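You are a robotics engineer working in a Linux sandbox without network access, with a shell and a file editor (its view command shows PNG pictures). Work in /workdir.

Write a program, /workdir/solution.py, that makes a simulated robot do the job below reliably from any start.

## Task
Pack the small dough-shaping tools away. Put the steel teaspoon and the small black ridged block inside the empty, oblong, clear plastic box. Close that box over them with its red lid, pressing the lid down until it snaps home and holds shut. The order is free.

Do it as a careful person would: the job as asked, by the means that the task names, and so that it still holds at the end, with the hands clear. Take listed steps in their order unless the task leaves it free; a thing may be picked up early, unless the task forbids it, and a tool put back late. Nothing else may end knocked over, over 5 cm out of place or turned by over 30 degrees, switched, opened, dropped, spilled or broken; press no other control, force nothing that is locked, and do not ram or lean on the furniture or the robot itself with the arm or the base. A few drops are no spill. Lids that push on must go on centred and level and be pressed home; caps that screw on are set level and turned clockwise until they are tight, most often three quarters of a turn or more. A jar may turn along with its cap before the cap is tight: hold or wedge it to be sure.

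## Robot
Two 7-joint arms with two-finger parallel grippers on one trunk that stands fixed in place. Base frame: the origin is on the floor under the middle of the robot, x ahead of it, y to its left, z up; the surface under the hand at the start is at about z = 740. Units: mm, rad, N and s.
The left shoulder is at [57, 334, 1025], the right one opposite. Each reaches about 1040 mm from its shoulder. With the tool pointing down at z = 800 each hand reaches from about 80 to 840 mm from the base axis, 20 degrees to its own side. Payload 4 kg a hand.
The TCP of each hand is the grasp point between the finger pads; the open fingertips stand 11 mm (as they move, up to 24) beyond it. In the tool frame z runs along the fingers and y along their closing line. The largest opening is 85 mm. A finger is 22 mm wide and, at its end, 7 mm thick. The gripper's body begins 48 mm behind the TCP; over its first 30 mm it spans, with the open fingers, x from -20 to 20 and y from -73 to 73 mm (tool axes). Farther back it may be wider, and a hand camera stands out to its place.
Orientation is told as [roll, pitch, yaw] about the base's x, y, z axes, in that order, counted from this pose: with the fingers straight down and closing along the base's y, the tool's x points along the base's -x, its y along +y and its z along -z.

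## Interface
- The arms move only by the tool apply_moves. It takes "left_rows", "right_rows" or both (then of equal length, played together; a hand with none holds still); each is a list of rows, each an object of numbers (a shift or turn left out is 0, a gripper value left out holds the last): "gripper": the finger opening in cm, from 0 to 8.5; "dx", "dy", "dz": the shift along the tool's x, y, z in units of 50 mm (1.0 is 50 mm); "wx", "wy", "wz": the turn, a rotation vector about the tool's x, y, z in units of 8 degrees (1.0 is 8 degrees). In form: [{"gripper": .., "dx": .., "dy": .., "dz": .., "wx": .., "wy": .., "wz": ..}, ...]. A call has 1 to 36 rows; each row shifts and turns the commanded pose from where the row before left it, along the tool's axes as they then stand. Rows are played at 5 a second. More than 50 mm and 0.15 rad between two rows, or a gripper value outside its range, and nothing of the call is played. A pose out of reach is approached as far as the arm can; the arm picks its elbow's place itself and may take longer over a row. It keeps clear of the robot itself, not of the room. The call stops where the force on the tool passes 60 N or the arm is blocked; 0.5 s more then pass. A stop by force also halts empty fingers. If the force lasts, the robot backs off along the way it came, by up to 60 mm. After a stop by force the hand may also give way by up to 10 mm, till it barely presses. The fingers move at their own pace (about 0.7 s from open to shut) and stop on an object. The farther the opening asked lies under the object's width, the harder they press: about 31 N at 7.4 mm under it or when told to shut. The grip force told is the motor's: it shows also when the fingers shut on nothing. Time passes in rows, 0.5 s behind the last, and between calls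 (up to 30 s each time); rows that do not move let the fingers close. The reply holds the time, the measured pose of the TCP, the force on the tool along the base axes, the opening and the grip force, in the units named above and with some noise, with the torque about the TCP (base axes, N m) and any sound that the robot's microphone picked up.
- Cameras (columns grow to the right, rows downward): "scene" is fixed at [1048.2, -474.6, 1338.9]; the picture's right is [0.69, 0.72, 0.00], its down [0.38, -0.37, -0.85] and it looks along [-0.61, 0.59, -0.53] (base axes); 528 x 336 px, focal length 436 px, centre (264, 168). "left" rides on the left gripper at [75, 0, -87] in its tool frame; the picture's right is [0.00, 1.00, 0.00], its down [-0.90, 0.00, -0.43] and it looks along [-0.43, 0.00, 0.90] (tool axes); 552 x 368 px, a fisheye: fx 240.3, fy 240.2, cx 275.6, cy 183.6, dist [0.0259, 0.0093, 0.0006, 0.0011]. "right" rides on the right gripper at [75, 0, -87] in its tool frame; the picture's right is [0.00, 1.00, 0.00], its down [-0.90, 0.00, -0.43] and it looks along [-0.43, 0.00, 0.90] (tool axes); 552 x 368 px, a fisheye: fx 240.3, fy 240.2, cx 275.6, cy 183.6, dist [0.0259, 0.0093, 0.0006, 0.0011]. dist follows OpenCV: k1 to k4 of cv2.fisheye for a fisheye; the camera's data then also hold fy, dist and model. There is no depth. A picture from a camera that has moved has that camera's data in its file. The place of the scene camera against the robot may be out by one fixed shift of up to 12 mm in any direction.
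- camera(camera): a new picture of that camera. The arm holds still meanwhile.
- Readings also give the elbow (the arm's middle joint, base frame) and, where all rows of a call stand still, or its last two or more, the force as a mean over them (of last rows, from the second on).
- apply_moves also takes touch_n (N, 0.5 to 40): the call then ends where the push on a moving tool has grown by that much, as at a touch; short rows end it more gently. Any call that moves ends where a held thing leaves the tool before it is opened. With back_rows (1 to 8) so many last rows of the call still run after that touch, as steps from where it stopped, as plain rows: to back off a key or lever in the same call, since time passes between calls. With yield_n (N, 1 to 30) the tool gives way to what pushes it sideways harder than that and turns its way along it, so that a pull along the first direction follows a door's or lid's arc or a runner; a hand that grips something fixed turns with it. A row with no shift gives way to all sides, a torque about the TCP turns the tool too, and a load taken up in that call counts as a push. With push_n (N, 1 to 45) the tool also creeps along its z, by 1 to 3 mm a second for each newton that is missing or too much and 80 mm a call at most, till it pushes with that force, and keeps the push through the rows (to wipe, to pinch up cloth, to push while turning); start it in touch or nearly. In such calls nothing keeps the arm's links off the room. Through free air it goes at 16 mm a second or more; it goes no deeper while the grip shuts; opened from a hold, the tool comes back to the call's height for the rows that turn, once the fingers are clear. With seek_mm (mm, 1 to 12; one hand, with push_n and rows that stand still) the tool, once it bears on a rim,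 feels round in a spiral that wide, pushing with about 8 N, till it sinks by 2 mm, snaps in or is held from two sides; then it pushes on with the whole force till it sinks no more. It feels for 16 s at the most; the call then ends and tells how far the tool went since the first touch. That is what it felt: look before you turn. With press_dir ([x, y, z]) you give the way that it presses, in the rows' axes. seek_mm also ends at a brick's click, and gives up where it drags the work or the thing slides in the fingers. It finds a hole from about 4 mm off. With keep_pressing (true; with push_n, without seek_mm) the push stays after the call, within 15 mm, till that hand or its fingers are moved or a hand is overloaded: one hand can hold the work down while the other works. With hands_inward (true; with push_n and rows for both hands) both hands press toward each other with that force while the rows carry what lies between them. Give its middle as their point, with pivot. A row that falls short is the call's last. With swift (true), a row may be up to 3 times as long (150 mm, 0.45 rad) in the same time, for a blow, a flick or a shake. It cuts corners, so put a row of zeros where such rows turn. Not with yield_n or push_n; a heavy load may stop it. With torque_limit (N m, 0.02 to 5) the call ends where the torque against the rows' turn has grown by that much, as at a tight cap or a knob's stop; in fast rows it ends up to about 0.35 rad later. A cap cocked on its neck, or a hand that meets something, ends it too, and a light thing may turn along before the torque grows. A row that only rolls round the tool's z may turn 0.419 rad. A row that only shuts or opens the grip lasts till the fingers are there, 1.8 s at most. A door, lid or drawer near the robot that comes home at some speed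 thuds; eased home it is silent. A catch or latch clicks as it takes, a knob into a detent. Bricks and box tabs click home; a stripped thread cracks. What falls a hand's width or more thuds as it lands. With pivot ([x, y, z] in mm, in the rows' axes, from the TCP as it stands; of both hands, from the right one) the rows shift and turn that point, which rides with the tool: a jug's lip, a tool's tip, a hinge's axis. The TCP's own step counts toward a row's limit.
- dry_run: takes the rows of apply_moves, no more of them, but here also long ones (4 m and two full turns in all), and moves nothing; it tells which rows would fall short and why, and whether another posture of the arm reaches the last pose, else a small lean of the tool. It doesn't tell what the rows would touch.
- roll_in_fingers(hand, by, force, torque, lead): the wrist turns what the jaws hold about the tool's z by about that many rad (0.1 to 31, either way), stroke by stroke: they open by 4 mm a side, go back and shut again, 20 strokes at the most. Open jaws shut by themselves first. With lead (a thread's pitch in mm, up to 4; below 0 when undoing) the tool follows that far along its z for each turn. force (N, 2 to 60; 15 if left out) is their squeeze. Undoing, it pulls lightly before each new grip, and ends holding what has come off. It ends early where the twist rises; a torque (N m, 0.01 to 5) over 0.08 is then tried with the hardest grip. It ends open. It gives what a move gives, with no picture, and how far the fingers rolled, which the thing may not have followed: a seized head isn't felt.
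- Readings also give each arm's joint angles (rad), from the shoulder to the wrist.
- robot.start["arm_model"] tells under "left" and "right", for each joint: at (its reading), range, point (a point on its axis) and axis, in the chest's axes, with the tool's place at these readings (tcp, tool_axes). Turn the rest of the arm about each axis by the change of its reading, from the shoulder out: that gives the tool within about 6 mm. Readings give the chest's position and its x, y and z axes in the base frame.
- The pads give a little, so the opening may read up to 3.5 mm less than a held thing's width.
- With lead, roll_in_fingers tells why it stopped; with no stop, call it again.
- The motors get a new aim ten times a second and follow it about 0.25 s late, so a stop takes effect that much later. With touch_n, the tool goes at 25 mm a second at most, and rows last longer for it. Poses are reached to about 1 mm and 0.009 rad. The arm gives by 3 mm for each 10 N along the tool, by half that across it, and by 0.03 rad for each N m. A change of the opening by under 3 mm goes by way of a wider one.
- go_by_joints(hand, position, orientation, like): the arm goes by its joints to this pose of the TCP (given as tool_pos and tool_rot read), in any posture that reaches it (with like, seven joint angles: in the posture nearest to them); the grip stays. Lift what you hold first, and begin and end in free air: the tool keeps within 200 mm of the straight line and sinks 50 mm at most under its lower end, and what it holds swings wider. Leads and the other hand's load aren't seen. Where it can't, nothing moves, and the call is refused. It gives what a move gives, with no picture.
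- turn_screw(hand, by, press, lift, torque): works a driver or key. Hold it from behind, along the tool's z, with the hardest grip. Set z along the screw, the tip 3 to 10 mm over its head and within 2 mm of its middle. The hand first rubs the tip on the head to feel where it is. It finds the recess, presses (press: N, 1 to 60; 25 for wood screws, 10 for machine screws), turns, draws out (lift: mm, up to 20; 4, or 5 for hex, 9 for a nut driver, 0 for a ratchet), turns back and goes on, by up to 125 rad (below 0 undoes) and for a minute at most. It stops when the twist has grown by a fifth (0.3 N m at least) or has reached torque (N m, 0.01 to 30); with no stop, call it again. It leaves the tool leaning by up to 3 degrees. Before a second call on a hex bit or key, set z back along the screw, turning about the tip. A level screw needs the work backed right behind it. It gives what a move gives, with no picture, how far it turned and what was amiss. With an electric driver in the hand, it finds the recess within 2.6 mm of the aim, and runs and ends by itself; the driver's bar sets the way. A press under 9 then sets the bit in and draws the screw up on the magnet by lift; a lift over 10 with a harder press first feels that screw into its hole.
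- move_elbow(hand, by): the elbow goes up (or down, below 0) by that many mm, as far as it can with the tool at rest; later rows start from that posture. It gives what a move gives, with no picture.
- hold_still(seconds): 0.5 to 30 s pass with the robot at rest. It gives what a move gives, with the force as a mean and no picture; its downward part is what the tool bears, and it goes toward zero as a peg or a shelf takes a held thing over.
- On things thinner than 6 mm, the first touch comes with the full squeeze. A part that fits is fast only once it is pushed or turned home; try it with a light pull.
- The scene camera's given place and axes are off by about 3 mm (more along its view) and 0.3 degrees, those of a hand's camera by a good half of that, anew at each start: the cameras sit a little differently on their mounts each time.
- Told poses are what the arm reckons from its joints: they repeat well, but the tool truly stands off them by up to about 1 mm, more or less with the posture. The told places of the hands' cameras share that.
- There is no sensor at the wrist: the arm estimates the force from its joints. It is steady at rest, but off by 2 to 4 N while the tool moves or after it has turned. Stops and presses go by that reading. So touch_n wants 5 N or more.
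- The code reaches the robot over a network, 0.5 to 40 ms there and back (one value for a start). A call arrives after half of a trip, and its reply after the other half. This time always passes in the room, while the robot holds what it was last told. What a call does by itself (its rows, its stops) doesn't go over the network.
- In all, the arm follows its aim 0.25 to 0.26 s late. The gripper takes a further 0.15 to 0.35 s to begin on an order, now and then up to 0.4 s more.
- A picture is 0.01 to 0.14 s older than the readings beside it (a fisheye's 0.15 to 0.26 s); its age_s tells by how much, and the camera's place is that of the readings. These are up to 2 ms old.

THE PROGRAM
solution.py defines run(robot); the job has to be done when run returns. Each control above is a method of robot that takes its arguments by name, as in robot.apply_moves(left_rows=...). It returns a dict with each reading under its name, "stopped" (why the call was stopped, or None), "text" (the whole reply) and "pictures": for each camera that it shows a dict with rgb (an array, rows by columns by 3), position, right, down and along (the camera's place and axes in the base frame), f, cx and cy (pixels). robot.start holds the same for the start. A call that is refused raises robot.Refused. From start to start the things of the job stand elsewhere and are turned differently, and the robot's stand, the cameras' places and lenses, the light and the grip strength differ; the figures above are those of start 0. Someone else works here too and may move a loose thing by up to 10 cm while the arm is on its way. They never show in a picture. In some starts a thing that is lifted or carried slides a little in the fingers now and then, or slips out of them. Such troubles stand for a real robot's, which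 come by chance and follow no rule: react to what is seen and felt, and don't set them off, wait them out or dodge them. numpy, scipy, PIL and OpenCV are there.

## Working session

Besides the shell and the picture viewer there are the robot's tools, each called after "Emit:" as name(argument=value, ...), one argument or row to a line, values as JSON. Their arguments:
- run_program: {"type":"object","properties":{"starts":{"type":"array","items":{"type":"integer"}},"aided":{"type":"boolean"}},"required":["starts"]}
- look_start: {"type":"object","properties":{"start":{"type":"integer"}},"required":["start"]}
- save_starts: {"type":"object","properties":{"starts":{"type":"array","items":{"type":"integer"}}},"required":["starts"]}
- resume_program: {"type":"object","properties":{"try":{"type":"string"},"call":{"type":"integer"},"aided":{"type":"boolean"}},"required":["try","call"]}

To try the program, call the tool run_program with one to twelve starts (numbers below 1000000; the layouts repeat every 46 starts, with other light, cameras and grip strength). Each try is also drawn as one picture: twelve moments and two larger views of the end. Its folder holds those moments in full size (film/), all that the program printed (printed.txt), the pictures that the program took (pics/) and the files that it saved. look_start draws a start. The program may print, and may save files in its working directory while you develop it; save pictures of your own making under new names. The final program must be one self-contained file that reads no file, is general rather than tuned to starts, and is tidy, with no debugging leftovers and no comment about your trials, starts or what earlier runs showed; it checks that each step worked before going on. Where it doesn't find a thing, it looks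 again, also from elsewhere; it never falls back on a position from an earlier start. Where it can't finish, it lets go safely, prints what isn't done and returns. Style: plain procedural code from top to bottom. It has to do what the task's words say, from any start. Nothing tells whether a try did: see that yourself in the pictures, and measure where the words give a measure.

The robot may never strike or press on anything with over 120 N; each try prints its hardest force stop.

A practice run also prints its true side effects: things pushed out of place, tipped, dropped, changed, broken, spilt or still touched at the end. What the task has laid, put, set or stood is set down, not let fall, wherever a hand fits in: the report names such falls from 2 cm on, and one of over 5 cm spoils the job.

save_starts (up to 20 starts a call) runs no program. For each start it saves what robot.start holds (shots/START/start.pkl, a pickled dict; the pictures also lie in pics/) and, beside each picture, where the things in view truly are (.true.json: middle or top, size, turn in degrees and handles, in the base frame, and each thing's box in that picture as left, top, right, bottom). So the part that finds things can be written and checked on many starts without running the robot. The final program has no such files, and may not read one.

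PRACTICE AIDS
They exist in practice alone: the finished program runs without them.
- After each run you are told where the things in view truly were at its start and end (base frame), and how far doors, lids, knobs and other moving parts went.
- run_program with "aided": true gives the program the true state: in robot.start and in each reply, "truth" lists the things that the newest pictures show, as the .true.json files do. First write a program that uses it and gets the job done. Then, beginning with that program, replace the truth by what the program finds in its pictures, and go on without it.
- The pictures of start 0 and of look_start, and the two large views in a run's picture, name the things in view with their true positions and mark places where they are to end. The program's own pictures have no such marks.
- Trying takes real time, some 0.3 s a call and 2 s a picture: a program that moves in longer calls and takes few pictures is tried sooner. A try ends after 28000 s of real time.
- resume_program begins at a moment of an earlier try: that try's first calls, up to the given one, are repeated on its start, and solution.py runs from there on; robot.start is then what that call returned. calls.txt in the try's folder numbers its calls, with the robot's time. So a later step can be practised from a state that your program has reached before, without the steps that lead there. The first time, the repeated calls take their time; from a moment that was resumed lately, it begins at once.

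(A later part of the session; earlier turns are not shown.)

View /tmp/m.png

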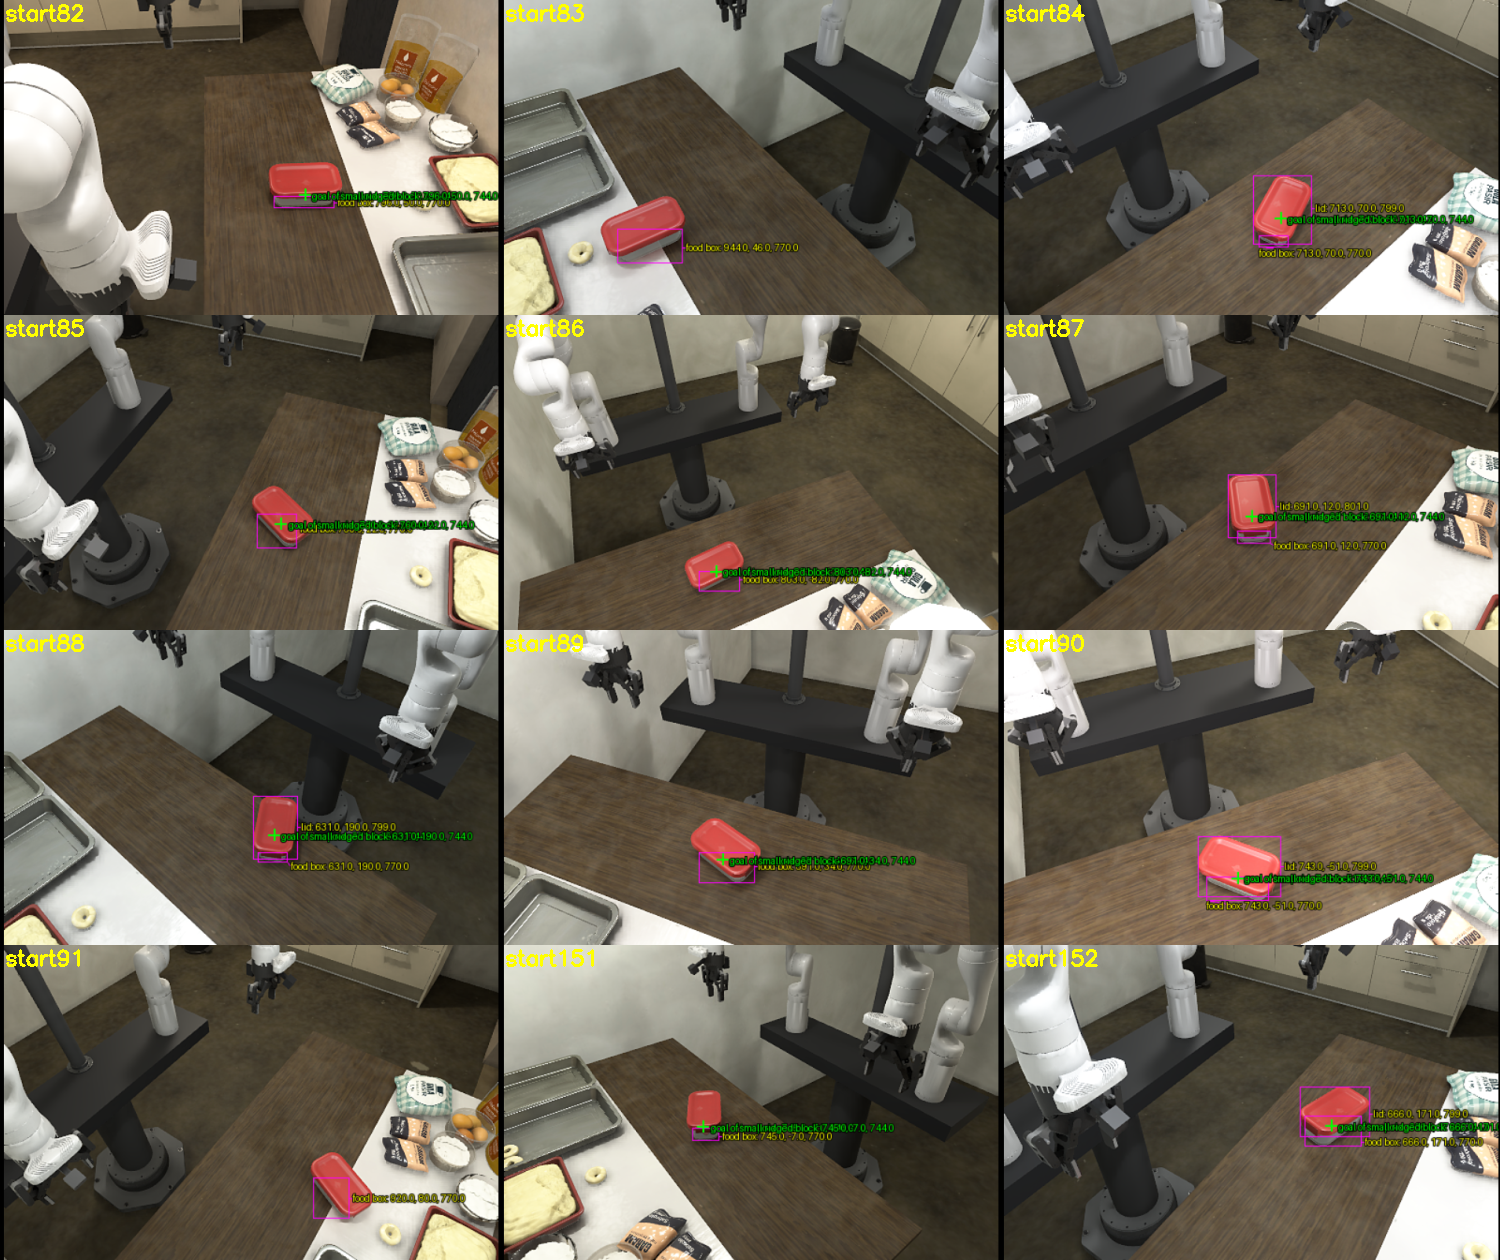

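View /tmp/m2.png

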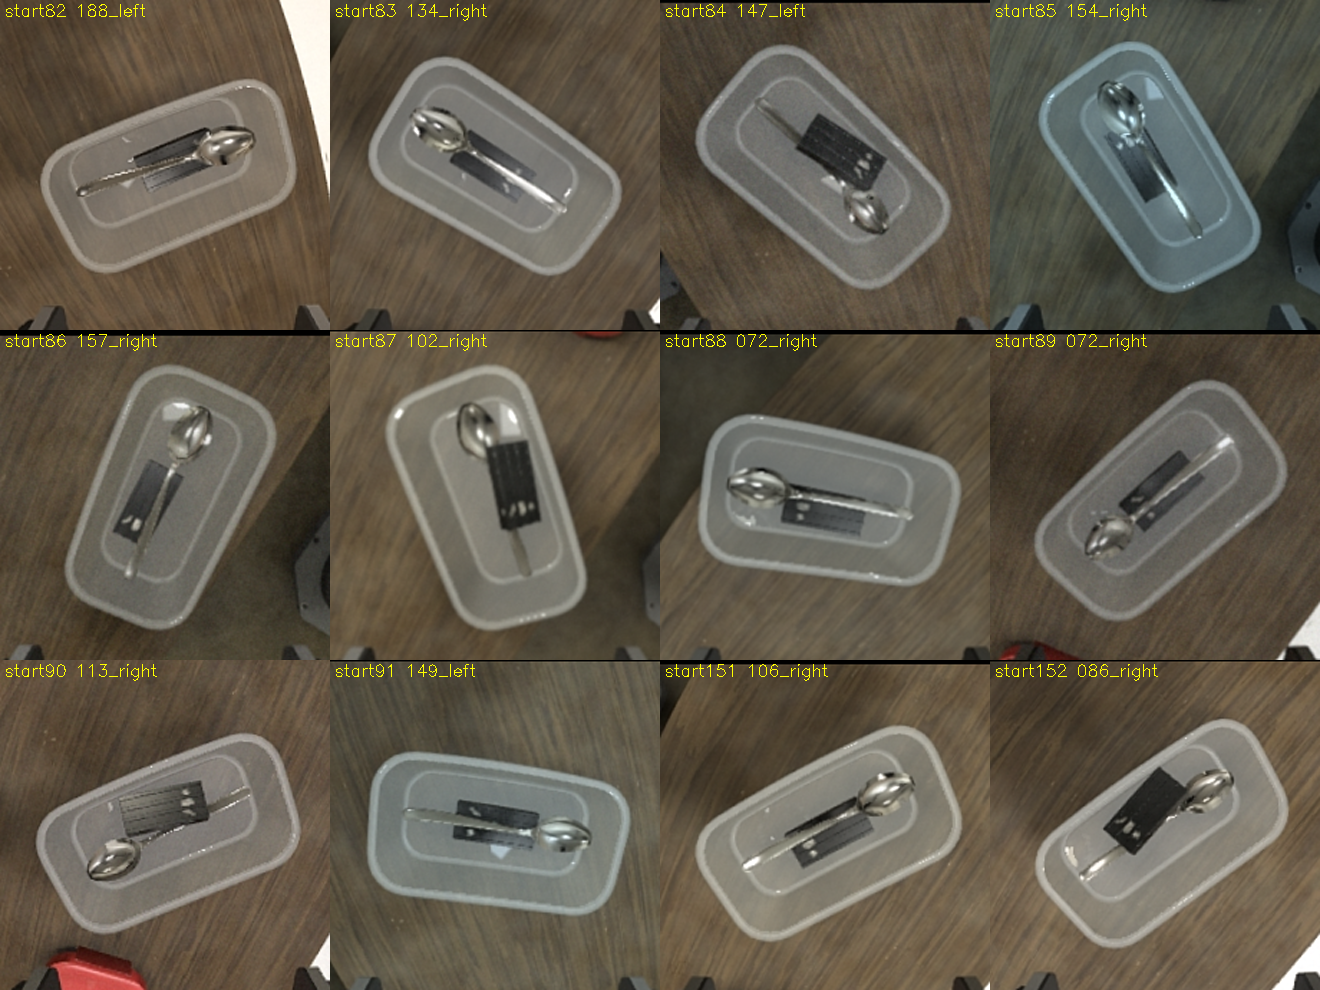

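```bash
cd /workdir && cat parts/a_head.py parts/b_geom.py parts/c_motion.py
```

```text
"""Pack the teaspoon and the ridged block into the clear box and snap its red lid shut.

The hand cameras find the things. What lies out of reach is drawn nearer under a fingertip; a box
that was drawn nearer is slid back once it is shut. The lid is held by its tab, hooked over the
box's near end, swung level and pressed home. Every step is checked and, if need be, tried again.

Lengths are mm and angles rad, in the base frame. A pose is (position, rotation matrix).
"""
import functools
import itertools

import cv2
import numpy as np
from scipy import ndimage, optimize
from scipy.spatial.transform import Rotation

HANDS = ("left", "right")
TOOLS = ("block", "spoon")
UP = np.array([0.0, 0.0, 1.0])
TOOL_DOWN = np.diag([-1.0, 1.0, -1.0])
CAMERA_AT = np.array([75.0, 0.0, -87.0])
WRIST_TO_TCP = 309.5
REACH = 722.0  # shoulder to wrist, with the elbow still a little bent
OPEN = 85.0
REST = {"left": (480.0, 380.0, 1000.0), "right": (480.0, -330.0, 1000.0)}
EASY_POSTURE = [0.0, 0.5, 0.0, 1.4, 0.0, 1.3, 0.0]

TABLE = 740.0
FLOOR = TABLE + 4  # of the box
RIM = TABLE + 61
TRAVEL_Z = 860.0
AREA = ((420.0, 1120.0), (-480.0, 720.0))  # where things are looked for: x range, y range

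# Footprints (length, width, corner radius), tops, and the heights of the things' own frames.
SHAPE = {"block": (60, 28, 2), "spoon": (140, 29, 14), "lid": (170, 98, 27), "box": (161, 89, 23)}
TOP = {"block": TABLE + 13, "spoon": TABLE + 14, "lid": TABLE + 27, "box": RIM}
HEIGHT = {"block": TABLE + 7, "spoon": TABLE + 7, "lid": TABLE + 13, "box": RIM}
BULK = {"block": [((-31, -15, -7), (31, 15, 7))], "lid": [((-88, -50, -9), (86, 50, 9))],
        "spoon": [((-72, -4, -5), (24, 4, 7)), ((22, -15, -7), (72, 15, 5))]}
LEAST_LIKENESS = {"block": 0.76, "spoon": 0.62, "lid": 0.45, "box": 0.25}

# Openings on the way down to a thing, on it, and to let it go.
GRIP = {"block": (80.0, 60.0, 72.0), "spoon": (36.0, 6.0, 14.0), "box": (35.0, 7.0, 35.0), "lid": (60.0, 50.0, 60.0)}
PITCHES = (0.0, 0.17, -0.17, 0.35, -0.35)
LID_IN_HAND = np.array([93.9, 0.0, 9.3]), np.diag([1.0, -1.0, -1.0])  # held by its tab, in the tool frame

state = {}


class Setback(Exception):
    """A step did not work this time."""


# ---------------------------------------------------------------- geometry

def turn(vector):
    return Rotation.from_rotvec(vector).as_matrix()


def heading(angle):
    return np.array([np.cos(angle), np.sin(angle), 0.0])


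def wrap(angle):
    return (angle + np.pi) % (2 * np.pi) - np.pi


def yaw_of(pose):
    return np.arctan2(pose[1][1, 0], pose[1][0, 0])


def tool_axes(azimuth, lean=0.0, towards=0.0):
    """Fingers down with the camera on the side `azimuth`, then swung by `lean` to point `towards`."""
    return turn(np.cross(heading(towards), UP) * lean) @ turn(UP * (azimuth + np.pi)) @ TOOL_DOWN


def swing_and_azimuth(axes):
    """The inverse of tool_axes: the swing as a rotation vector, and the camera's azimuth."""
    normal = np.cross(-UP, axes[:, 2])
    size = np.linalg.norm(normal)
    swing = normal * np.arctan2(size, -axes[2, 2]) / max(size, 1e-9)
    camera_side = turn(-swing) @ axes[:, 0]
    return swing, np.arctan2(camera_side[1], camera_side[0])


def tip_length(opening):
    """How far the fingertips stand beyond the TCP; they swing on their links."""
    return np.sqrt(57.5 ** 2 - (opening / 2 - 5.5) ** 2) - 33.0


def gripper_blocks(opening):
    """The gripper as blocks (low corner, high corner) in the tool frame."""
    half, tip = opening / 2, tip_length(opening)
    side = [((-11, half, tip - 20), (11, half + 8, tip)),
            ((-12, half, tip - 45), (12, half + 15, tip - 20)),
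            ((-20, half, tip - 60), (20, half + 31, tip - 45)),
            ((-20, half, -78), (20, max(half + 31, 64), tip - 60))]
    mirrored = [((a[0], -b[1], a[2]), (b[0], -a[1], b[2])) for a, b in side]
    return side + mirrored + [((-20, -40, -78), (20, 40, -54)), ((-40, -45, -200), (40, 45, -70))]


def block_points(low, high, spacing):
    counts = [int(np.ceil((b - a) / spacing)) + 1 for a, b in zip(low, high)]
    return np.array(list(itertools.product(*map(np.linspace, low, high, counts))))


@functools.lru_cache
def gripper_points(opening):
    return np.concatenate([block_points(low, high, 6.0) for low, high in gripper_blocks(opening)])


def shoulder(hand):
    return state["shoulder"][hand]


def bearing(hand, point):
    offset = point - shoulder(hand)
    return np.arctan2(offset[1], offset[0])


def wrist(pose):
    return pose[0] - WRIST_TO_TCP * pose[1][:, 2]


def wrist_roll(hand, pose):
    """The roll of the hand against its arm: 0 with the camera facing away from the shoulder."""
    return wrap(swing_and_azimuth(pose[1])[1] - bearing(hand, wrist(pose)))


def reachable(hand, pose, spare=0.0):
    return (np.linalg.norm(wrist(pose) - shoulder(hand)) < REACH - spare
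            and abs(wrist_roll(hand, pose)) < 2.45)


def compose(pose, inner):
    return pose[0] + pose[1] @ inner[0], pose[1] @ inner[1]


def inverse(pose):
    return -pose[1].T @ pose[0], pose[1].T


def raised(pose, height):
    return pose[0] + UP * height, pose[1]


def apart(one, other):
    """How far two places of an oblong thing differ, its turn counted in."""
    return np.linalg.norm((one[0] - other[0])[:2]) + 25 * abs(wrap(2 * (yaw_of(one) - yaw_of(other))))


# ---------------------------------------------------------------- motion

def reading(hand, name):
    return np.array(state["reply"][f"{hand}_{name}"], float)


def measured(hand):
    axes = Rotation.from_euler("xyz", reading(hand, "tool_rot")).as_matrix() @ TOOL_DOWN
    return reading(hand, "tool_pos"), axes


def rows_between(start, end, step):
    spin = Rotation.from_matrix(start[1].T @ end[1]).as_rotvec()
    count = int(max(1, np.ceil(np.linalg.norm(end[0] - start[0]) / step),
                    np.ceil(np.linalg.norm(spin) / 0.14)))
    rows = []
    for i in range(count):
        shift = (start[1] @ turn(spin * i / count)).T @ (end[0] - start[0])
        values = np.r_[shift / 50, spin / np.radians(8)] / count
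        rows.append(dict(zip(("dx", "dy", "dz", "wx", "wy", "wz"), values.tolist())))
    return rows


def play(hand, rows, **options):
    """Play one call's rows. Returns why the hand stopped short, or None."""
    reply = state["reply"] = state["robot"].apply_moves(**{f"{hand}_rows": rows}, **options)
    state["snapped"] |= "snap" in reply["text"]
    why = reply["stopped"] or ("out of reach" if "out of reach" in reply["text"] else None)
    if why:
        state["aim"][hand] = measured(hand)
    return why


def follow(hand, poses, step=40.0, **options):
    """Move straight from pose to pose. Returns why the hand stopped short, or None."""
    stops = [state["aim"][hand]] + list(poses)
    rows = [row for a, b in zip(stops, stops[1:]) for row in rows_between(a, b, step)]
    state["aim"][hand] = stops[-1]
    for first in range(0, len(rows), 36):
        why = play(hand, rows[first:first + 36], **options)
        if why:
            return why
    return None


def move(hand, poses, step=40.0):
    """Move straight from pose to pose; a Setback if the hand doesn't get there."""
    why = follow(hand, poses, step)
    if why == "out of reach" and np.linalg.norm(state["aim"][hand][0] - poses[-1][0]) < 40:
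        why = follow(hand, poses[-1:], step)
    if why:
        raise Setback(f"the {hand} hand stopped short: {why}")


def touch_down(hand, pose, above, below=0.0):
    """Go down to a pose, the last stretch by feel. Returns how far above it the hand met something, or None."""
    move(hand, [raised(pose, above)], step=20.0)
    why = follow(hand, [raised(pose, -below)], step=4.0, touch_n=5)
    if why and "force" not in why:
        raise Setback(f"the {hand} hand stopped short: {why}")
    return measured(hand)[0][2] - pose[0][2] if why else None


def set_opening(hand, opening):
    if state["opening"][hand] != opening:
        state["opening"][hand] = None if play(hand, [{"gripper": opening / 10}]) else opening


def within_reach(hand, pose):
    """The pose, drawn level towards the shoulder as far as the arm needs."""
    offset = wrist(pose) - shoulder(hand)
    level = np.hypot(*offset[:2])
    excess = max(0.0, level - np.sqrt((REACH + 4) ** 2 - offset[2] ** 2))
    return pose[0] - excess * offset * [1, 1, 0] / level, pose[1]


def rise(hand):
    follow(hand, [raised(state["aim"][hand], 62)], step=15.0)


def go_over(hand, goal, height, step):
    """Go over the things to a pose, rolling the wrist the way round that its joint allows."""
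    start = state["aim"][hand]
    joints = reading(hand, "joint angles")
    roll = (joints[6] + joints[4] * np.cos(joints[5])) * (1 if hand == "right" else -1)
    swing_a, azimuth_a = swing_and_azimuth(start[1])
    expected = bearing(hand, wrist(start)) + roll
    azimuth_a = expected + wrap(azimuth_a - expected)
    swing_b = swing_and_azimuth(goal[1])[0]
    azimuth_b = bearing(hand, wrist(goal)) + wrist_roll(hand, goal)
    a, b = (p + UP * max(0.0, height - p[2]) for p in (start[0], goal[0]))
    count = 1 + int(max(np.linalg.norm(b - a) / step,
                        np.hypot(azimuth_b - azimuth_a, np.linalg.norm(swing_b - swing_a)) / 0.13))
    way = [within_reach(hand, (a + (b - a) * s,
                               turn(swing_a + (swing_b - swing_a) * s)
                               @ tool_axes(azimuth_a + (azimuth_b - azimuth_a) * s)))
           for s in np.linspace(0, 1, count + 1)]
    move(hand, way + [goal], step=step + 5)


def rest(hand):
    """Draw a hand back, and out of the shoulder's reversed posture, which shortens its reach."""
    pose = np.array(REST[hand]), tool_axes(0.0)
    go_over(hand, pose, TRAVEL_Z, 40.0)
    state["busy"].discard(hand)
    if reading(hand, "joint angles")[1] < 0:
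        state["reply"] = state["robot"].go_by_joints(hand=hand, position=list(REST[hand]),
                                                     orientation=[0.0, 0.0, np.pi], like=EASY_POSTURE)
        state["aim"][hand] = measured(hand)


def travel(hand, goal, height=TRAVEL_Z, step=40.0):
    """Bring a hand to a pose, with the other one out of its way."""
    for other in state["busy"] - {hand}:
        rest(other)
    state["busy"].add(hand)
    go_over(hand, goal, height, step)


def view_pose(hand, target, distance, azimuth, sight):
    """The most upright pose from which the camera sees the target along `sight` (tool axes), or None."""
    towards = bearing(hand, target)
    sight = np.array(sight) / np.linalg.norm(sight)
    for lean in np.radians(np.arange(0, 61, 3)):
        axes = tool_axes(azimuth, lean, towards)
        position = target - axes @ (sight * distance + CAMERA_AT)
        back = -axes @ sight
        pose = position + back * max(0.0, 850 - position[2]) / max(back[2], 0.5), axes
        if reachable(hand, pose) and pose[0][2] > 849:
            return pose
    return None
```

```bash
cd /workdir && cat parts/g_task.py
```

```text
# ---------------------------------------------------------------- handling

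def touch(kind, shift):
    """Set the fingertips on a thing. Returns the hand, and its pose there."""
    plan = pressing_plan(kind, shift)
    if plan is None:
        raise Setback(f"no hand gets at the {kind}")
    hand, pose, opening = plan
    travel(hand, within_reach(hand, raised(pose, max(40.0, 845 - pose[0][2]))))
    set_opening(hand, opening)
    height = touch_down(hand, pose, 20, 10)
    if height is None or not -9 < height < 18:
        raise Setback(f"the fingertips missed the {kind}")
    return hand, raised(pose, height)


def slide(kind, shift):
    """Press on a thing with the fingertips and slide it over the table. Returns the hand."""
    hand, pose = touch(kind, shift)
    pressed = raised(pose, 4 if kind in state["to rake"] else -4)
    move(hand, [pressed], step=4.0)
    move(hand, [(pressed[0] + shift, pressed[1])], step=8.0)
    rise(hand)
    return hand


def grip(hand, kind, home):
    """Shut the fingers on a thing. After a setback it is set down again, with the hand at `home`."""
    set_opening(hand, 0.0)
    in_hand = compose(inverse(state["aim"][hand]), state["things"][kind])
    state["held"] = {"hand": hand, "kind": kind, "home": home, "in hand": in_hand}


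def check_hold():
    hand, kind = state["held"]["hand"], state["held"]["kind"]
    width = float(reading(hand, "grip_width"))
    if not -4.5 < width - GRIP[kind][1] < 5 or reading(hand, "grasp_force") < 5:
        raise Setback(f"the {kind} is not in the grip, which reads {width:.1f} mm")


def take(hand, kind, pose):
    travel(hand, within_reach(hand, raised(pose, 80)), height=845.0)
    set_opening(hand, GRIP[kind][0])
    if (touch_down(hand, pose, 25) or 0) > 3:
        raise Setback(f"the fingers landed on the {kind}")
    grip(hand, kind, pose)
    check_hold()


def release():
    """Open the holding hand, and note where that leaves the thing."""
    held, state["held"] = state["held"], None
    hand, kind = held["hand"], held["kind"]
    place = compose(measured(hand), held["in hand"])
    state["things"][kind] = np.r_[place[0][:2], HEIGHT[kind]], turn(UP * yaw_of(place))
    set_opening(hand, min(OPEN, max(GRIP[kind][2], float(reading(hand, "grip_width")) + 8)))


def let_go():
    """Set down what a hand holds, and raise the hands."""
    held = state["held"]
    if held:
        hand, home = held["hand"], held["home"]
        try:
            if reading(hand, "grip_width") > 0.5 and np.linalg.norm(state["aim"][hand][0] - home[0]) > 5:
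                rise(hand)
                travel(hand, within_reach(hand, raised(home, 70)), step=25.0)
                touch_down(hand, home, 45)
        except Setback as setback:
            print(f"While setting the {held['kind']} down: {setback}")
        release()
    for hand in HANDS:
        if state["aim"][hand][0][2] < 840:
            rise(hand)


def carry_box(shift):
    """Pinch a wall of the box and carry it, just off the table. Returns the hand."""
    hand, pose = carrying_plan(shift)
    take(hand, "box", pose)
    end = pose[0] + shift, pose[1]
    move(hand, [raised(pose, 8), raised(end, 8), end], step=8.0)
    release()
    rise(hand)
    return hand


def shift_thing(kind, shift):
    """Carry the open box, or slide another thing, and look where it has got to."""
    before = state["things"][kind]
    hand = carry_box(shift) if kind == "box" else slide(kind, shift)
    state["things"][kind] = before[0] + shift, before[1]
    with_box = kind == "box" or (kind == "lid" and lid_is_on())
    try:
        look_closely(hand, kind)
    finally:
        moved = (state["things"][kind][0] - before[0]) * [1, 1, 0]
        state["box shift"] += with_box * moved
        if kind == "block" and moved @ shift < 0.4 * shift @ shift:
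            state["to rake"].add(kind)


def rearrange(kinds):
    """Shift one of these things, or the box, so that one hand reaches both."""
    kind = rearranging_plan(kinds)[0]
    if look_closely(nearest_hand(kind), kind):
        shift_thing(*rearranging_plan(kinds))


def lift_off_rim(crossing):
    """Pinch at the spoon where it crosses the box's rim and, if that catches it, lay it on the table."""
    plan = rim_plan(crossing, deep=state["rim tries"] % 2 == 1)
    state["rim tries"] += 1
    if plan is None:
        return
    hand, pose, opening = plan
    travel(hand, within_reach(hand, raised(pose, 60)))
    set_opening(hand, opening)
    touch_down(hand, pose, 30)
    home = free_place(hand)
    state["things"]["spoon"] = pose
    grip(hand, "spoon", home)
    if reading(hand, "grip_width") > 0.5:
        travel(hand, within_reach(hand, raised(home, 160)), height=930.0, step=25.0)
        touch_down(hand, home, 80)
    release()


# ---------------------------------------------------------------- the job

def find_at_box(kind):
    """Look for a tool in the box, beside it and on its rim. True if it turns up; inside, it counts as packed."""
    things = state["things"]
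    hand = min(state["busy"] or HANDS, key=lambda hand: distance_from(hand, things["box"]))
    inside, breaks = False, []
    for spin in (0.0, 1.2, -1.2, 0.0):
        picture = look_closely(hand, "box", bearing(hand, things["box"][0]) + spin)
        if picture is None:
            continue
        beside = spot(kind, picture)
        if beside is not None:
            things[kind] = beside
            return True
        inside = inside or shows_in_box(kind, picture)
        breaks.append(rim_breaks(picture))
        if inside and (kind == "block" or np.min(breaks, axis=0).max() < 0.15):
            break
    else:
        if kind == "spoon" and breaks and state["rim tries"] < 4:
            lasting = ndimage.uniform_filter1d(np.min(breaks, axis=0), 7, mode="wrap")
            if lasting.max() > 0.09:
                lift_off_rim(rim_band()[0, lasting.argmax()])
                raise Setback("the spoon has caught on the rim")
    if inside:
        del things[kind]
        state["packed"].append(kind)
    return inside


def find_again(kind):
    """Look for a thing that has gone: at the box and round its last place.

    The next time the whole table is searched, and then the box is drawn nearer to show what lies behind it.
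    """
    last, box = state["things"][kind], state["things"]["box"]
    searches = state["searches"][kind] = state["searches"].get(kind, 0) + 1
    by_the_box = kind in state["taken"] and gap("box", box, last[0]) < 150
    if not (by_the_box and find_at_box(kind)):
        if kind in TOOLS and searches == 3:
            shift = shortest_shift("box", lambda place: place[0][0] < box[0][0] - 70, False)
            if shift is not None:
                shift_thing("box", shift)
        survey([kind], area_round(last, 350) if searches == 1 else AREA)
    del state["searches"][kind]


def take_stock():
    """Find the things at first, and later whatever may have moved."""
    unknown = [kind for kind in SHAPE if kind not in state["things"] and kind not in state["packed"]]
    if unknown:
        survey(unknown)
        return
    for kind in ("lid", "box", *TOOLS):
        if kind in state["packed"] or (kind == "box" and lid_is_on()):
            continue
        try:
            look_closely(nearest_hand(kind), kind)
        except Setback:
            find_again(kind)


def hover_over_box(hand, kind, pitch, flip):
    """Carry a tool over the box and look at the box again. Returns the pose that lays the tool in."""
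    for back, height in ((25, 845), (40, 885), (55, 945), (40, 885)):
        pose = laying_pose(hand, kind, pitch, flip)
        if pose is None:
            raise Setback("the box is out of reach")
        behind = pose[0] - back * heading(swing_and_azimuth(pose[1])[1])
        travel(hand, within_reach(hand, (np.r_[behind[:2], height], pose[1])), height=845.0, step=25.0)
        check_hold()
        before, found = state["things"]["box"], spot("box", look(hand))
        if found is not None:
            state["things"]["box"] = found
            pose = laying_pose(hand, kind, pitch, flip)
            if pose is not None and apart(before, found) < 12:
                return pose
    raise Setback("the box is not where it was")


def put_in(kind, hand, pitch, flip, box_flip):
    """Take a tool from the table and lay it in the box."""
    steady = look_closely(hand, kind, swing_and_azimuth(taking_pose(hand, kind, pitch, flip)[1])[1])
    pose = taking_pose(hand, kind, pitch, flip)
    if not steady or pose is None:
        return
    take(hand, kind, pose)
    state["taken"].add(kind)
    rise(hand)
    check_hold()
    pose = hover_over_box(hand, kind, pitch, box_flip)
    move(hand, [within_reach(hand, raised(pose, 840 - pose[0][2]))], step=15.0)
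    height = touch_down(hand, pose, 825 - pose[0][2], 4)
    check_hold()
    if (height or 0) > 24:
        raise Setback(f"the {kind} did not go down into the box")
    release()
    rise(hand)
    find_at_box(kind)
    if kind not in state["packed"]:
        raise Setback(f"the {kind} does not lie in the box")


def pack_tools():
    """One round at getting the tools into the box; True once both lie there."""
    left = [kind for kind in TOOLS if kind not in state["packed"]]
    for kind in left:
        plan = packing_plan(kind)
        if plan is not None:
            put_in(kind, *plan)
            return False
    if left:
        rearrange(sorted(left, key=lambda kind: state["things"][kind][0][0]))
    return not left


def take_lid(hand):
    """Square the lid by a push on its tab, then pinch the tab's side edges."""
    lid = state["things"]["lid"]
    travel(hand, within_reach(hand, raised(tab_pose(lid, 106), 80)), height=850.0)
    set_opening(hand, 40.0)
    if touch_down(hand, tab_pose(lid, 106), 25) is not None:
        raise Setback("the fingers met something beside the lid")
    move(hand, [tab_pose(lid, 91), tab_pose(lid, 93)], step=2.5)
    set_opening(hand, GRIP["lid"][0])
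    pose = tab_pose(lid, 87.5)
    move(hand, [pose], step=2.0)
    state["things"]["lid"] = compose(pose, LID_IN_HAND)
    state["snapped"] = False
    grip(hand, "lid", pose)
    check_hold()


def look_past_lid(hand, direction):
    """With the lid in the hand, make sure that the box still stands where it was measured."""
    views = side_views(hand, direction)[:2]
    for view in views:
        travel(hand, view, height=865.0, step=25.0)
        found = spot("box", look(hand))
        if found is not None and apart(found, state["things"]["box"]) < 14:
            return
    if views:
        raise Setback("the box is not where it was")


def lay_lid(hand):
    """Take the lid from the table and hook it onto the box."""
    things = state["things"]
    measure(hand, "box")
    measure(hand, "lid")
    direction = hook_direction(hand)
    if direction is None or not can_take_lid(hand, things["lid"]):
        return
    take_lid(hand)
    state["lid home"] = hand, state["held"]["home"]
    first_sight = lid_in_hand(hand)
    if apart(first_sight, LID_IN_HAND) > 8:
        raise Setback("the fingers hold the lid askew")
    move(hand, [raised(state["aim"][hand], 20)], step=5.0)
    look_past_lid(hand, direction)
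    travel(hand, raised(hook_poses(direction)[0], 25), height=865.0, step=25.0)
    check_hold()
    in_hand = compose(compose(lid_in_hand(hand), inverse(first_sight)), LID_IN_HAND)
    poses = hook_poses(direction, in_hand)
    move(hand, poses[:1], step=15.0)
    move(hand, poses[1:2], step=8.0)
    move(hand, poses[2:], step=3.0)
    check_hold()
    height = touch_down(hand, poses[-1], 0, 12)
    if height is None or height > 3:
        raise Setback("the lid does not sit on the box")
    release()
    pushed = 7 * heading(direction)  # the hook takes the box along a little
    state["box shift"] += pushed
    things["lid"] = things["box"][0] + pushed, turn(UP * direction)
    move(hand, [(poses[-1][0] - 12 * heading(direction), poses[-1][1])], step=4.0)
    rise(hand)


def press_lid():
    """Press on the middle of the lid, harder and harder. True if it snaps home."""
    hand, pose = touch("lid", np.zeros(3))
    for depth in (8, 14, 20, 26):
        follow(hand, [raised(pose, -depth)], step=3.0)
        if state["snapped"]:
            break
    rise(hand)
    return state["snapped"]


def take_lid_off():
    """Lift a lid that sits badly off the box, and lay it back on the table."""
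    hand, home = state["lid home"]
    measure(hand, "lid")
    take_lid(hand)
    state["held"]["home"] = home
    raise Setback("the lid did not snap")


def shut_box():
    """One round at shutting the box; True once the lid has snapped home."""
    if not lid_is_on():
        able = [hand for hand in hands_for("lid") if can_take_lid(hand, state["things"]["lid"])]
        if able and not lid_leans():
            lay_lid(able[-1])
        else:
            rearrange(["lid"])
    elif look_closely(nearest_hand("lid"), "lid") and lid_is_on():
        if press_lid():
            return True
        take_lid_off()
    return False


def return_box():
    """One round at sliding the shut box back to where it stood; True once it is there."""
    distance = np.linalg.norm(state["box shift"])
    if distance < 25:
        return True
    if look_closely(nearest_hand("lid"), "lid"):
        shift_thing("lid", -state["box shift"] * (1 - 10 / distance))
    return False


def persist(name, step):
    """Go through the rounds of a step, taking stock after each setback. True once the step is done."""
    setbacks = 0
    for _ in range(25):
        try:
            if state["unsure"]:
                take_stock()
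                state["unsure"] = False
            if step():
                return True
        except (Setback, state["robot"].Refused) as setback:
            print(f"While {name}: {setback}")
            let_go()
            state["unsure"] = True
            setbacks += 1
            if setbacks == 10:
                break
    return False


def put_hands_away():
    for hand in list(state["busy"]):
        rest(hand)
    return True


def run(robot):
    chest = np.array(robot.start["chest position"])
    state.update({"robot": robot, "reply": robot.start, "things": {}, "unsure": True, "tint": {},
                  "packed": [], "held": None, "snapped": False, "box shift": np.zeros(3),
                  "taken": set(), "searches": {}, "to rake": set(), "rim tries": 0,
                  "busy": set(HANDS), "opening": dict.fromkeys(HANDS, OPEN),
                  "shoulder": {hand: chest + robot.start["arm_model"][hand]["point"][1] for hand in HANDS}})
    state["aim"] = {hand: measured(hand) for hand in HANDS}
    to_do = {"putting the spoon and the block in the box": pack_tools,
             "shutting the box": shut_box,
             "sliding the box back": return_box}
    for name, step in list(to_do.items()):
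        if not persist(name, step):
            print("Not done:", "; ".join(to_do))
            break
        del to_do[name]
    state["unsure"] = False
    persist("drawing the hands back", put_hands_away)
```

```bash
cd /workdir && cat parts/e_look.py parts/f_plan.py
```

```text
# ---------------------------------------------------------------- looking

def snapshot(hand):
    picture = state["robot"].camera(camera=hand)["pictures"][hand]
    return prepare(hand, picture, measured(hand), float(reading(hand, "grip_width")))


def look(hand):
    """A new picture from a hand. What it shows of the bare table goes into the chart."""
    picture = snapshot(hand)
    if state["held"]:
        cover(picture, BULK[state["held"]["kind"]], compose(measured(hand), state["held"]["in hand"]))
    view = layers(picture, TABLE)
    chart = state.setdefault("chart", dict(corner=view["corner"], cell=view["cell"], bare=0.0, wood=0.0, seen=0.0))
    chart["bare"] = np.maximum(chart["bare"], cv2.medianBlur(view["seen"] - view["thing"], 5))
    chart["wood"] = chart["wood"] + view["wood"]
    chart["seen"] = chart["seen"] + view["seen"]
    return picture


def near_edge():
    """The x at which the table begins."""
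    chart = state["chart"]
    share = chart["wood"][:, 100:-100].sum(1) / (chart["seen"][:, 100:-100].sum(1) + 50)
    return chart["corner"][0] + chart["cell"] * np.argmax(share > 0.7 * share.max())


def survey(kinds, area=AREA):
    """Look over the whole table for these things, and again from elsewhere while one is missing."""
    best = {}
    for lanes, height in (({"right": -170, "left": 300}, 1000), ({"left": 450, "right": -20}, 940),
                          ({"right": -300, "left": 130}, 940)):
        for hand, y in lanes.items():
            for x, lean in ((600, 0.0), (720, 0.17), (820, 0.42)):
                travel(hand, within_reach(hand, (np.array([x, y, height], float), tool_axes(0.0, lean))))
                set_opening(hand, OPEN)
                picture = look(hand)
                for kind in kinds:
                    score, pose = locate(kind, picture, area)
                    distance = np.inf if pose is None else np.linalg.norm((pose[0] - picture["position"])[:2])
                    if distance < 420:
                        score -= 0.0003 * distance
                        best[kind] = max(best.get(kind, (-1, None)), (score, pose), key=lambda found: found[0])
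        state["things"].update({kind: found[1] for kind, found in best.items()})
        if len(best) == len(kinds):
            return
    raise Setback("can't find the " + " or the ".join(kind for kind in kinds if kind not in best))


def spot(kind, picture):
    """The thing's pose in a picture, near where it was last seen; None if it isn't there."""
    before = state["things"][kind]
    pose = locate(kind, picture, area_round(before, 220))[1]
    if pose is not None and kind in ("block", "box") and pose[1][:, 0] @ before[1][:, 0] < 0:
        return pose[0], pose[1] @ turn(UP * np.pi)
    return pose


def hidden_share(kind, view):
    """How much of a tool the box hides from the camera of a hand in this pose."""
    eye = view[0] + view[1] @ CAMERA_AT
    points = footprint(kind, state["things"][kind], 4.0)
    at_rim = points + (eye - points) * (RIM - TABLE) / (eye[2] - TABLE)
    return np.mean(gap("box", state["things"]["box"], at_rim) < 0)


def close_views(hand, kind, azimuth):
    """Two near views of a thing, from the side `azimuth` unless the box is in the way, and one from farther off."""
    target = state["things"][kind][0]
    towards = bearing(hand, target)
    roll = 0.0 if azimuth is None else wrap(azimuth - towards)
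    spins, sight = [roll, roll - np.copysign(0.7, roll)], (-0.2, 0.0, 1.0)
    if kind in TOOLS:
        spins, sight = spins + [0.0, 0.7, -0.7, 1.4, -1.4, 2.1, -2.1], (-0.35, 0.0, 1.0)
    views = [view for view in (view_pose(hand, target, 210, towards + spin, sight) for spin in spins) if view]
    if kind in TOOLS:
        views.sort(key=functools.partial(hidden_share, kind))
    return views[:2], view_pose(hand, target, 300, towards, sight)


def look_closely(hand, kind, azimuth=None):
    """Note where a thing is now. Returns the picture if it showed it well, about where it was thought to be."""
    before = state["things"][kind]
    near, far = close_views(hand, kind, azimuth)
    for view in filter(None, near + [far]):
        travel(hand, view)
        set_opening(hand, OPEN)
        picture = look(hand)
        found = spot(kind, picture)
        if found is not None:
            state["things"][kind] = found
            if view is far:
                return picture if kind in TOOLS and apart(before, found) < 12 else None
            return picture if apart(before, found) < 35 else None
    raise Setback(f"the {kind} is out of sight")


def measure(hand, kind):
    """Place the lid or the box finely: two opposite views cancel the camera's own offset."""
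    towards = bearing(hand, state["things"][kind][0])
    side = np.copysign(np.pi / 2, wrist_roll(hand, state["aim"][hand]))
    views = []
    for azimuth in (towards + side, towards - side):
        if not look_closely(hand, kind, azimuth):
            raise Setback(f"the {kind} is not where it was")
        views.append(state["things"][kind])
    (centre, axes), (other_centre, other_axes) = views
    spin = Rotation.from_matrix(axes.T @ other_axes).as_rotvec()
    if np.linalg.norm(centre - other_centre) > 12 or np.linalg.norm(spin) > 0.08:
        raise Setback(f"the two views of the {kind} disagree")
    state["things"][kind] = (centre + other_centre) / 2, axes @ turn(spin / 2)


def lid_in_hand(hand):
    """The held lid's pose in the tool frame, as the hand's camera sees it."""
    picture, tool = snapshot(hand), measured(hand)
    fits = [fit_edges("lid", picture, compose(tool, compose((np.zeros(3), turn([0, -droop, 0])), LID_IN_HAND)))
            for droop in (0.0, 0.15, 0.3)]
    pose, share = max(fits, key=lambda fit: fit[1])
    if share < 0.3:
        raise Setback("the lid sits askew in the hand")
    return compose(inverse(tool), pose)


# ---------------------------------------------------------------- planning

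def footprint(kind, pose, margin=0.0):
    length, width, radius = SHAPE[kind]
    points = outline(length + 2 * margin, width + 2 * margin, radius + margin, 40)[0]
    return pose[0] + points @ turn(UP * yaw_of(pose))[:, :2].T


def gap(kind, pose, points):
    """How far points lie outside a thing's footprint (below 0: inside it)."""
    length, width, radius = SHAPE[kind]
    local = np.abs((points - pose[0]) @ turn(UP * yaw_of(pose))[:, :2]) - [length / 2 - radius, width / 2 - radius]
    return np.linalg.norm(np.maximum(local, 0), axis=-1) + np.minimum(local.max(-1), 0) - radius


def collides(pose, opening, things, margin=3.0):
    """Would the gripper touch one of these things? It may reach into the box."""
    points = pose[0] + gripper_points(opening) @ pose[1].T
    for kind, place in things.items():
        top = RIM + 12 if kind == "lid" and lid_leans() else place[0][2] + TOP[kind] - HEIGHT[kind]
        low = points[points[:, 2] < top + margin]
        distance = gap(kind, place, low)
        if kind == "box":
            distance = np.maximum(distance, -distance - 4 - 0.14 * (RIM - low[:, 2]))
        if np.any(distance < margin):
            return True
    return False


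def lid_is_on():
    return state["things"]["lid"][0][2] > RIM - 15


def lid_leans():
    """Has the lid come to lean against the box?"""
    things = state["things"]
    return not lid_is_on() and gap("box", things["box"], footprint("lid", things["lid"])).min() < -8


def others(kind):
    """The things that stand apart from this one."""
    together = {kind, "box"} if kind == "lid" and lid_is_on() else {kind}
    return {name: pose for name, pose in state["things"].items() if name not in together}


def distance_from(hand, pose):
    return np.hypot(*(pose[0] - shoulder(hand))[:2])


def nearest_hand(kind):
    return min(HANDS, key=lambda hand: distance_from(hand, state["things"][kind]))


def pinch_pose(kind, pose, pitch, flip, ground):
    """The fingers on the block's ends or across the spoon's handle, their tips just above the ground."""
    azimuth = yaw_of(pose) + np.pi * flip + (np.pi / 2 if kind == "block" else 0.0)
    axes = tool_axes(azimuth, pitch, azimuth)
    tips = np.r_[pose[0][:2], ground + 1.5 + 11 * abs(np.sin(pitch))]
    return tips - tip_length(GRIP[kind][1]) * axes[:, 2], axes


def taking_pose(hand, kind, pitch, flip):
    pose = pinch_pose(kind, state["things"][kind], pitch, flip, TABLE)
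    return pose if reachable(hand, pose) and not collides(pose, GRIP[kind][0], others(kind)) else None


def laying_pose(hand, kind, pitch, flip):
    """The most upright pose that lays a tool in the box, or None."""
    box = state["things"]["box"]
    ground = FLOOR + (13 if state["packed"] or kind == "spoon" else 0)
    if kind == "block":
        leans, shifts = (0.0, 0.09, 0.17, 0.25), [(0, 0, 0), (0, 8, 0), (0, -8, 0), (12, 0, 0), (-12, 0, 0)]
    else:
        leans, shifts = (0.0, 0.09, 0.17), [(0, 0, 1), (0, 0, 4), (0, 0, 7)]
    position, axes = pinch_pose(kind, box, pitch, flip, ground)
    tips = position + tip_length(GRIP[kind][1]) * axes[:, 2]
    for lean, shift in itertools.product(leans, shifts):
        swing = turn(np.cross(heading(bearing(hand, box[0])), UP) * lean)
        pose = tips + swing @ (position - tips) + box[1] @ shift + UP * 20 * lean, swing @ axes
        if reachable(hand, raised(pose, RIM + 5 - ground)) and not collides(pose, GRIP[kind][2], {"box": box}):
            return pose
    return None


def packing_plan(kind):
    """The easiest (hand, pitch, flip on the table, flip in the box) to pack a thing, or None."""
    plans = []
    for hand, pitch, flip, box_flip in itertools.product(HANDS, PITCHES, (0, 1), (0, 1)):
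        poses = taking_pose(hand, kind, pitch, flip), laying_pose(hand, kind, pitch, box_flip)
        if None not in poses:
            level = pinch_pose(kind, state["things"]["box"], pitch, box_flip, FLOOR)
            lean = Rotation.from_matrix(level[1].T @ poses[1][1]).magnitude()
            cost = abs(pitch) + 2 * lean + 0.05 * sum(abs(wrist_roll(hand, pose)) for pose in poses)
            plans.append((cost, hand, pitch, flip, box_flip))
    return min(plans)[1:] if plans else None


def tab_pose(lid, distance):
    """The hand square to the lid, at that distance from its middle on the tab's side."""
    return compose(lid, (np.array([-distance, 0, 10]), LID_IN_HAND[1]))


def can_take_lid(hand, lid, spare=0.0):
    poses = [tab_pose(lid, 87), tab_pose(lid, 106)]
    return (all(reachable(hand, raised(pose, 20), spare) for pose in poses)
            and not any(collides(pose, GRIP["lid"][0], others("lid"), 3 + spare) for pose in poses))


def hook_poses(direction, in_hand=LID_IN_HAND):
    """The lid goes down nose up before the box, hooks its near end and swings level over it."""
    hook = np.array([-82, 0, -8.5])
    stages = [(-22, 25, 22), (-22, -4, 22)] + [(2 + 4 * s, -4 - 2.5 * s, 22 * (1 - s)) for s in np.linspace(0, 1, 11)]
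    poses = []
    for ahead, height, tilt in stages:
        axes = turn(UP * direction) @ turn([0, -np.radians(tilt), 0])
        middle = state["things"]["box"][0] + heading(direction) * (ahead - 81) + UP * height - axes @ hook
        poses.append(compose((middle, axes), inverse(in_hand)))
    return poses


def hook_direction(hand):
    """The way along the box in which this hand can put the lid on, or None."""
    box = state["things"]["box"]
    direction = yaw_of(box) + np.pi * (np.cos(yaw_of(box) - bearing(hand, box[0])) < 0)
    return direction if reachable(hand, hook_poses(direction)[-1]) else None


def side_views(hand, direction):
    """Poses from which the camera sees the box past the held lid, with the lid over the table; the handiest first."""
    poses = [view_pose(hand, state["things"]["box"][0], 235, direction + spin, (-0.25, side, 1))
             for spin in np.radians([0, 30, -30, 60, -60, 90, -90]) for side in (1.0, -1.0)]
    poses = [pose for pose in poses if pose and pose[1][2, 2] < -0.97 and on_table(
        footprint("lid", compose(pose, LID_IN_HAND), 30.0)).all()]
    return sorted(poses, key=lambda pose: np.linalg.norm(pose[0] - state["aim"][hand][0])
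                  + 200 * abs(wrap(swing_and_azimuth(pose[1])[1] - direction)))


def hands_for(kind):
    """The hands that can bring a thing into or onto the box where it stands."""
    if kind == "lid":
        return [hand for hand in HANDS if hook_direction(hand) is not None]
    return [hand for hand in HANDS
            if any(laying_pose(hand, kind, pitch, flip) for pitch in PITCHES for flip in (0, 1))]


def on_table(points, overhang=0.0):
    return (points[..., 0] > near_edge() - overhang) & (points[..., 1] > -420) & (points[..., 1] < 600)


def seen_bare(points):
    chart = state["chart"]
    cells = np.moveaxis((points[..., :2] - chart["corner"]) / chart["cell"], -1, 0)
    return ndimage.map_coordinates(chart["bare"], cells, order=1) > 0.3


def has_room(kind, shifts):
    """For each shift of a thing: would it lie on bare table there, clear of the others?"""
    edge = footprint(kind, state["things"][kind], 6.0)
    points = edge + shifts[..., None, :]
    overhang = -15.0 if kind in TOOLS else 12.0
    room = on_table(points, overhang).sum(-1) >= on_table(edge, overhang).sum()
    for name, pose in others(kind).items():
        room &= gap(name, pose, points).min(-1) > min(8.0, gap(name, pose, edge).min() - 0.5)
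    taken = on_table(points, -10.0) & ~seen_bare(points)
    for name, pose in state["things"].items():
        taken &= gap(name, pose, points) > 25
    return room & (taken.sum(-1) <= 2)


def free_place(hand):
    """The pose nearest the box in which this hand can lay the spoon down, whichever end it holds; or None."""
    offsets = sorted(lattice(600, 600, 31, 31), key=np.linalg.norm)
    for offset, yaw in itertools.product(offsets, np.arange(4) * np.pi / 2):
        place = state["things"]["box"][0] + [*offset, 0], turn(UP * yaw)
        points = place[0] + lattice(270, 50, 28, 3) @ place[1][:, :2].T
        pose = pinch_pose("spoon", place, 0.0, 0, TABLE)
        if (reachable(hand, raised(pose, 80)) and on_table(points).all() and seen_bare(points).mean() > 0.95
                and all(gap(name, other, points).min() > 50 for name, other in others("spoon").items())):
            return pose
    return None


def rim_plan(crossing, deep):
    """The most upright (hand, pose, opening) to pinch the spoon over the rim or, deep, just inside it; or None."""
    centre, axes = state["things"]["box"]
    inward = centre + axes[:, 0] * np.clip((crossing - centre) @ axes[:, 0], -35, 35) - crossing
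    yaw = np.arctan2(inward[1], inward[0])
    insets, ground, opening = ((14, 20, 26), RIM - 19, 36.0) if deep else ((0,), RIM, 70.0)
    for inset, pitch, hand, flip in itertools.product(insets, PITCHES, HANDS, (0, 1)):
        pose = pinch_pose("spoon", (crossing + inset * heading(yaw), turn(UP * yaw)), pitch, flip, ground)
        if (reachable(hand, raised(pose, 30)) and not collides(pose, opening, others("spoon"), 1.0)
                and free_place(hand) is not None):
            return hand, pose, opening
    return None


def pressing_plan(kind, shift):
    """The most upright (hand, pose, opening) to press on a thing and slide it that far, or None.

    A block that has not followed the fingertips, as with its ridges down, is raked from behind instead.
    """
    centre, axes = state["things"][kind]
    trailing = -shift / max(np.linalg.norm(shift), 1.0)
    point, opening = {"block": (centre + 6 * UP, 0.0), "spoon": (centre + 46 * axes[:, 0] - 4 * UP, 0.0),
                      "lid": (centre + 5.5 * UP + 18 * trailing * lid_is_on(), 40.0 * shift.any())}[kind]
    if kind in state["to rake"]:
        point, opening = centre - 7 * UP + trailing * (np.abs(trailing @ axes) @ [30, 14, 0] + 14), 20.0
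    tips = block_points((-11, -opening / 2 - 8, tip_length(opening)), (11, opening / 2 + 8, tip_length(opening)), 99)
    steps = np.linspace(0, 1, 2 + int(np.linalg.norm(shift) / 25))
    for lean, hand, aside in itertools.product(np.radians(np.arange(0, 65, 4)), HANDS, (0, 0.4, -0.4)):
        towards = bearing(hand, point) + aside
        tool = tool_axes(towards, lean, towards)
        corners = tips @ tool.T
        position = point - corners[corners[:, 2] < corners[:, 2].min() + 1].mean(0)
        if (all(reachable(hand, (position + shift * s + UP * 30, tool)) for s in (0, 1))
                and not any(collides((position + shift * s, tool), opening, others(kind)) for s in steps)):
            return hand, (position, tool), opening
    return None


def carrying_plan(shift):
    """The most upright (hand, pose) to pinch a wall of the box and carry it that far, or None."""
    spots = [(x, y, 0.0) for x in (0, 35, -35) for y in (41, -41)]
    spots += [(x, y, np.pi / 2) for y in (0, 12, -12) for x in (77, -77)]
    walls = [compose(state["things"]["box"], (np.array([x, y, 0]), turn(UP * yaw))) for x, y, yaw in spots]
    for pitch, sign, wall, hand, flip in itertools.product(np.arange(0, 1.2, 0.16), (1, -1), walls, HANDS, (0, 1)):
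        pose = pinch_pose("box", wall, sign * pitch, flip, RIM - min(26, 35 - 15 * pitch))
        if (all(reachable(hand, (pose[0] + shift * s + UP * 30, pose[1])) for s in (0, 1))
                and not collides(pose, GRIP["box"][0], state["things"], 1.0)):
            return hand, pose
    return None


def shortest_shift(kind, suits, detour):
    """The shortest straight shift of a thing to a place that suits, or None.

    With `detour` it may instead be the first leg of a way round what lies between.
    """
    centre, axes = state["things"][kind]
    plan = carrying_plan if kind == "box" else functools.partial(pressing_plan, kind)
    if suits((centre, axes)) or not plan(np.zeros(3)):
        return None
    shifts = np.stack(np.meshgrid(np.arange(-405, 151, 15), np.arange(-450, 451, 15), 0.0, indexing="ij"), -1)[:, :, 0]
    lengths = np.linalg.norm(shifts, axis=-1)
    room = has_room(kind, shifts)
    way_left = np.full(room.shape, np.inf)
    way_left[room] = [0.0 if suits((centre + shift, axes)) else np.inf for shift in shifts[room]]
    for _ in range(80 * detour):
        way_left = np.where(room, np.minimum(way_left, ndimage.minimum_filter(way_left, 3) + 1), np.inf)
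    nearer = way_left < way_left[lengths == 0]
    for shift in shifts[nearer][np.argsort((40 * way_left + lengths)[nearer])]:
        if has_room(kind, np.outer(np.linspace(0, 1, 30), shift)).all() and plan(shift):
            return shift
    return None


def suits_taking(kind, hands, pose):
    """Could one of these hands take the thing if it lay there?"""
    if kind == "lid":
        return any(can_take_lid(hand, pose, 10.0) for hand in hands)
    return (any(distance_from(hand, pose) < 690 for hand in hands)
            and all(gap(name, place, pose[0]) > 85 for name, place in others(kind).items()))


def suits_box(kind, hand, distance, clearance, box):
    """Would the box stand that near to the hand there, and that clear of the thing?"""
    return distance_from(hand, box) < distance and all(
        gap("box", box, footprint(name, pose)).min() > (clearance if name == kind else 30)
        for name, pose in others("box").items())


def rearranging_plan(kinds):
    """The (thing, shift) that best brings one of these things and the box into one hand's reach."""
    wishes = [(kind, functools.partial(suits_taking, kind, hands_for(kind))) for kind in kinds
              if not (kind == "lid" and lid_leans())]
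    for (distance, clearance), kind in itertools.product(((705, 100), (705, 50), (735, 30)), kinds):
        wishes.append(("box", functools.partial(suits_box, kind, nearest_hand(kind), distance, clearance)))
    for hand, kind in itertools.product(HANDS, kinds):
        if not hands_for(kind):
            wishes.append(("box", functools.partial(suits_box, kind, hand, 705, 30)))
    for detour, (kind, suits) in itertools.product((False, True), wishes):
        shift = shortest_shift(kind, suits, detour)
        if shift is not None:
            return kind, shift
    raise Setback("no hand can bring the " + " or the ".join(kinds) + " to the box")
```

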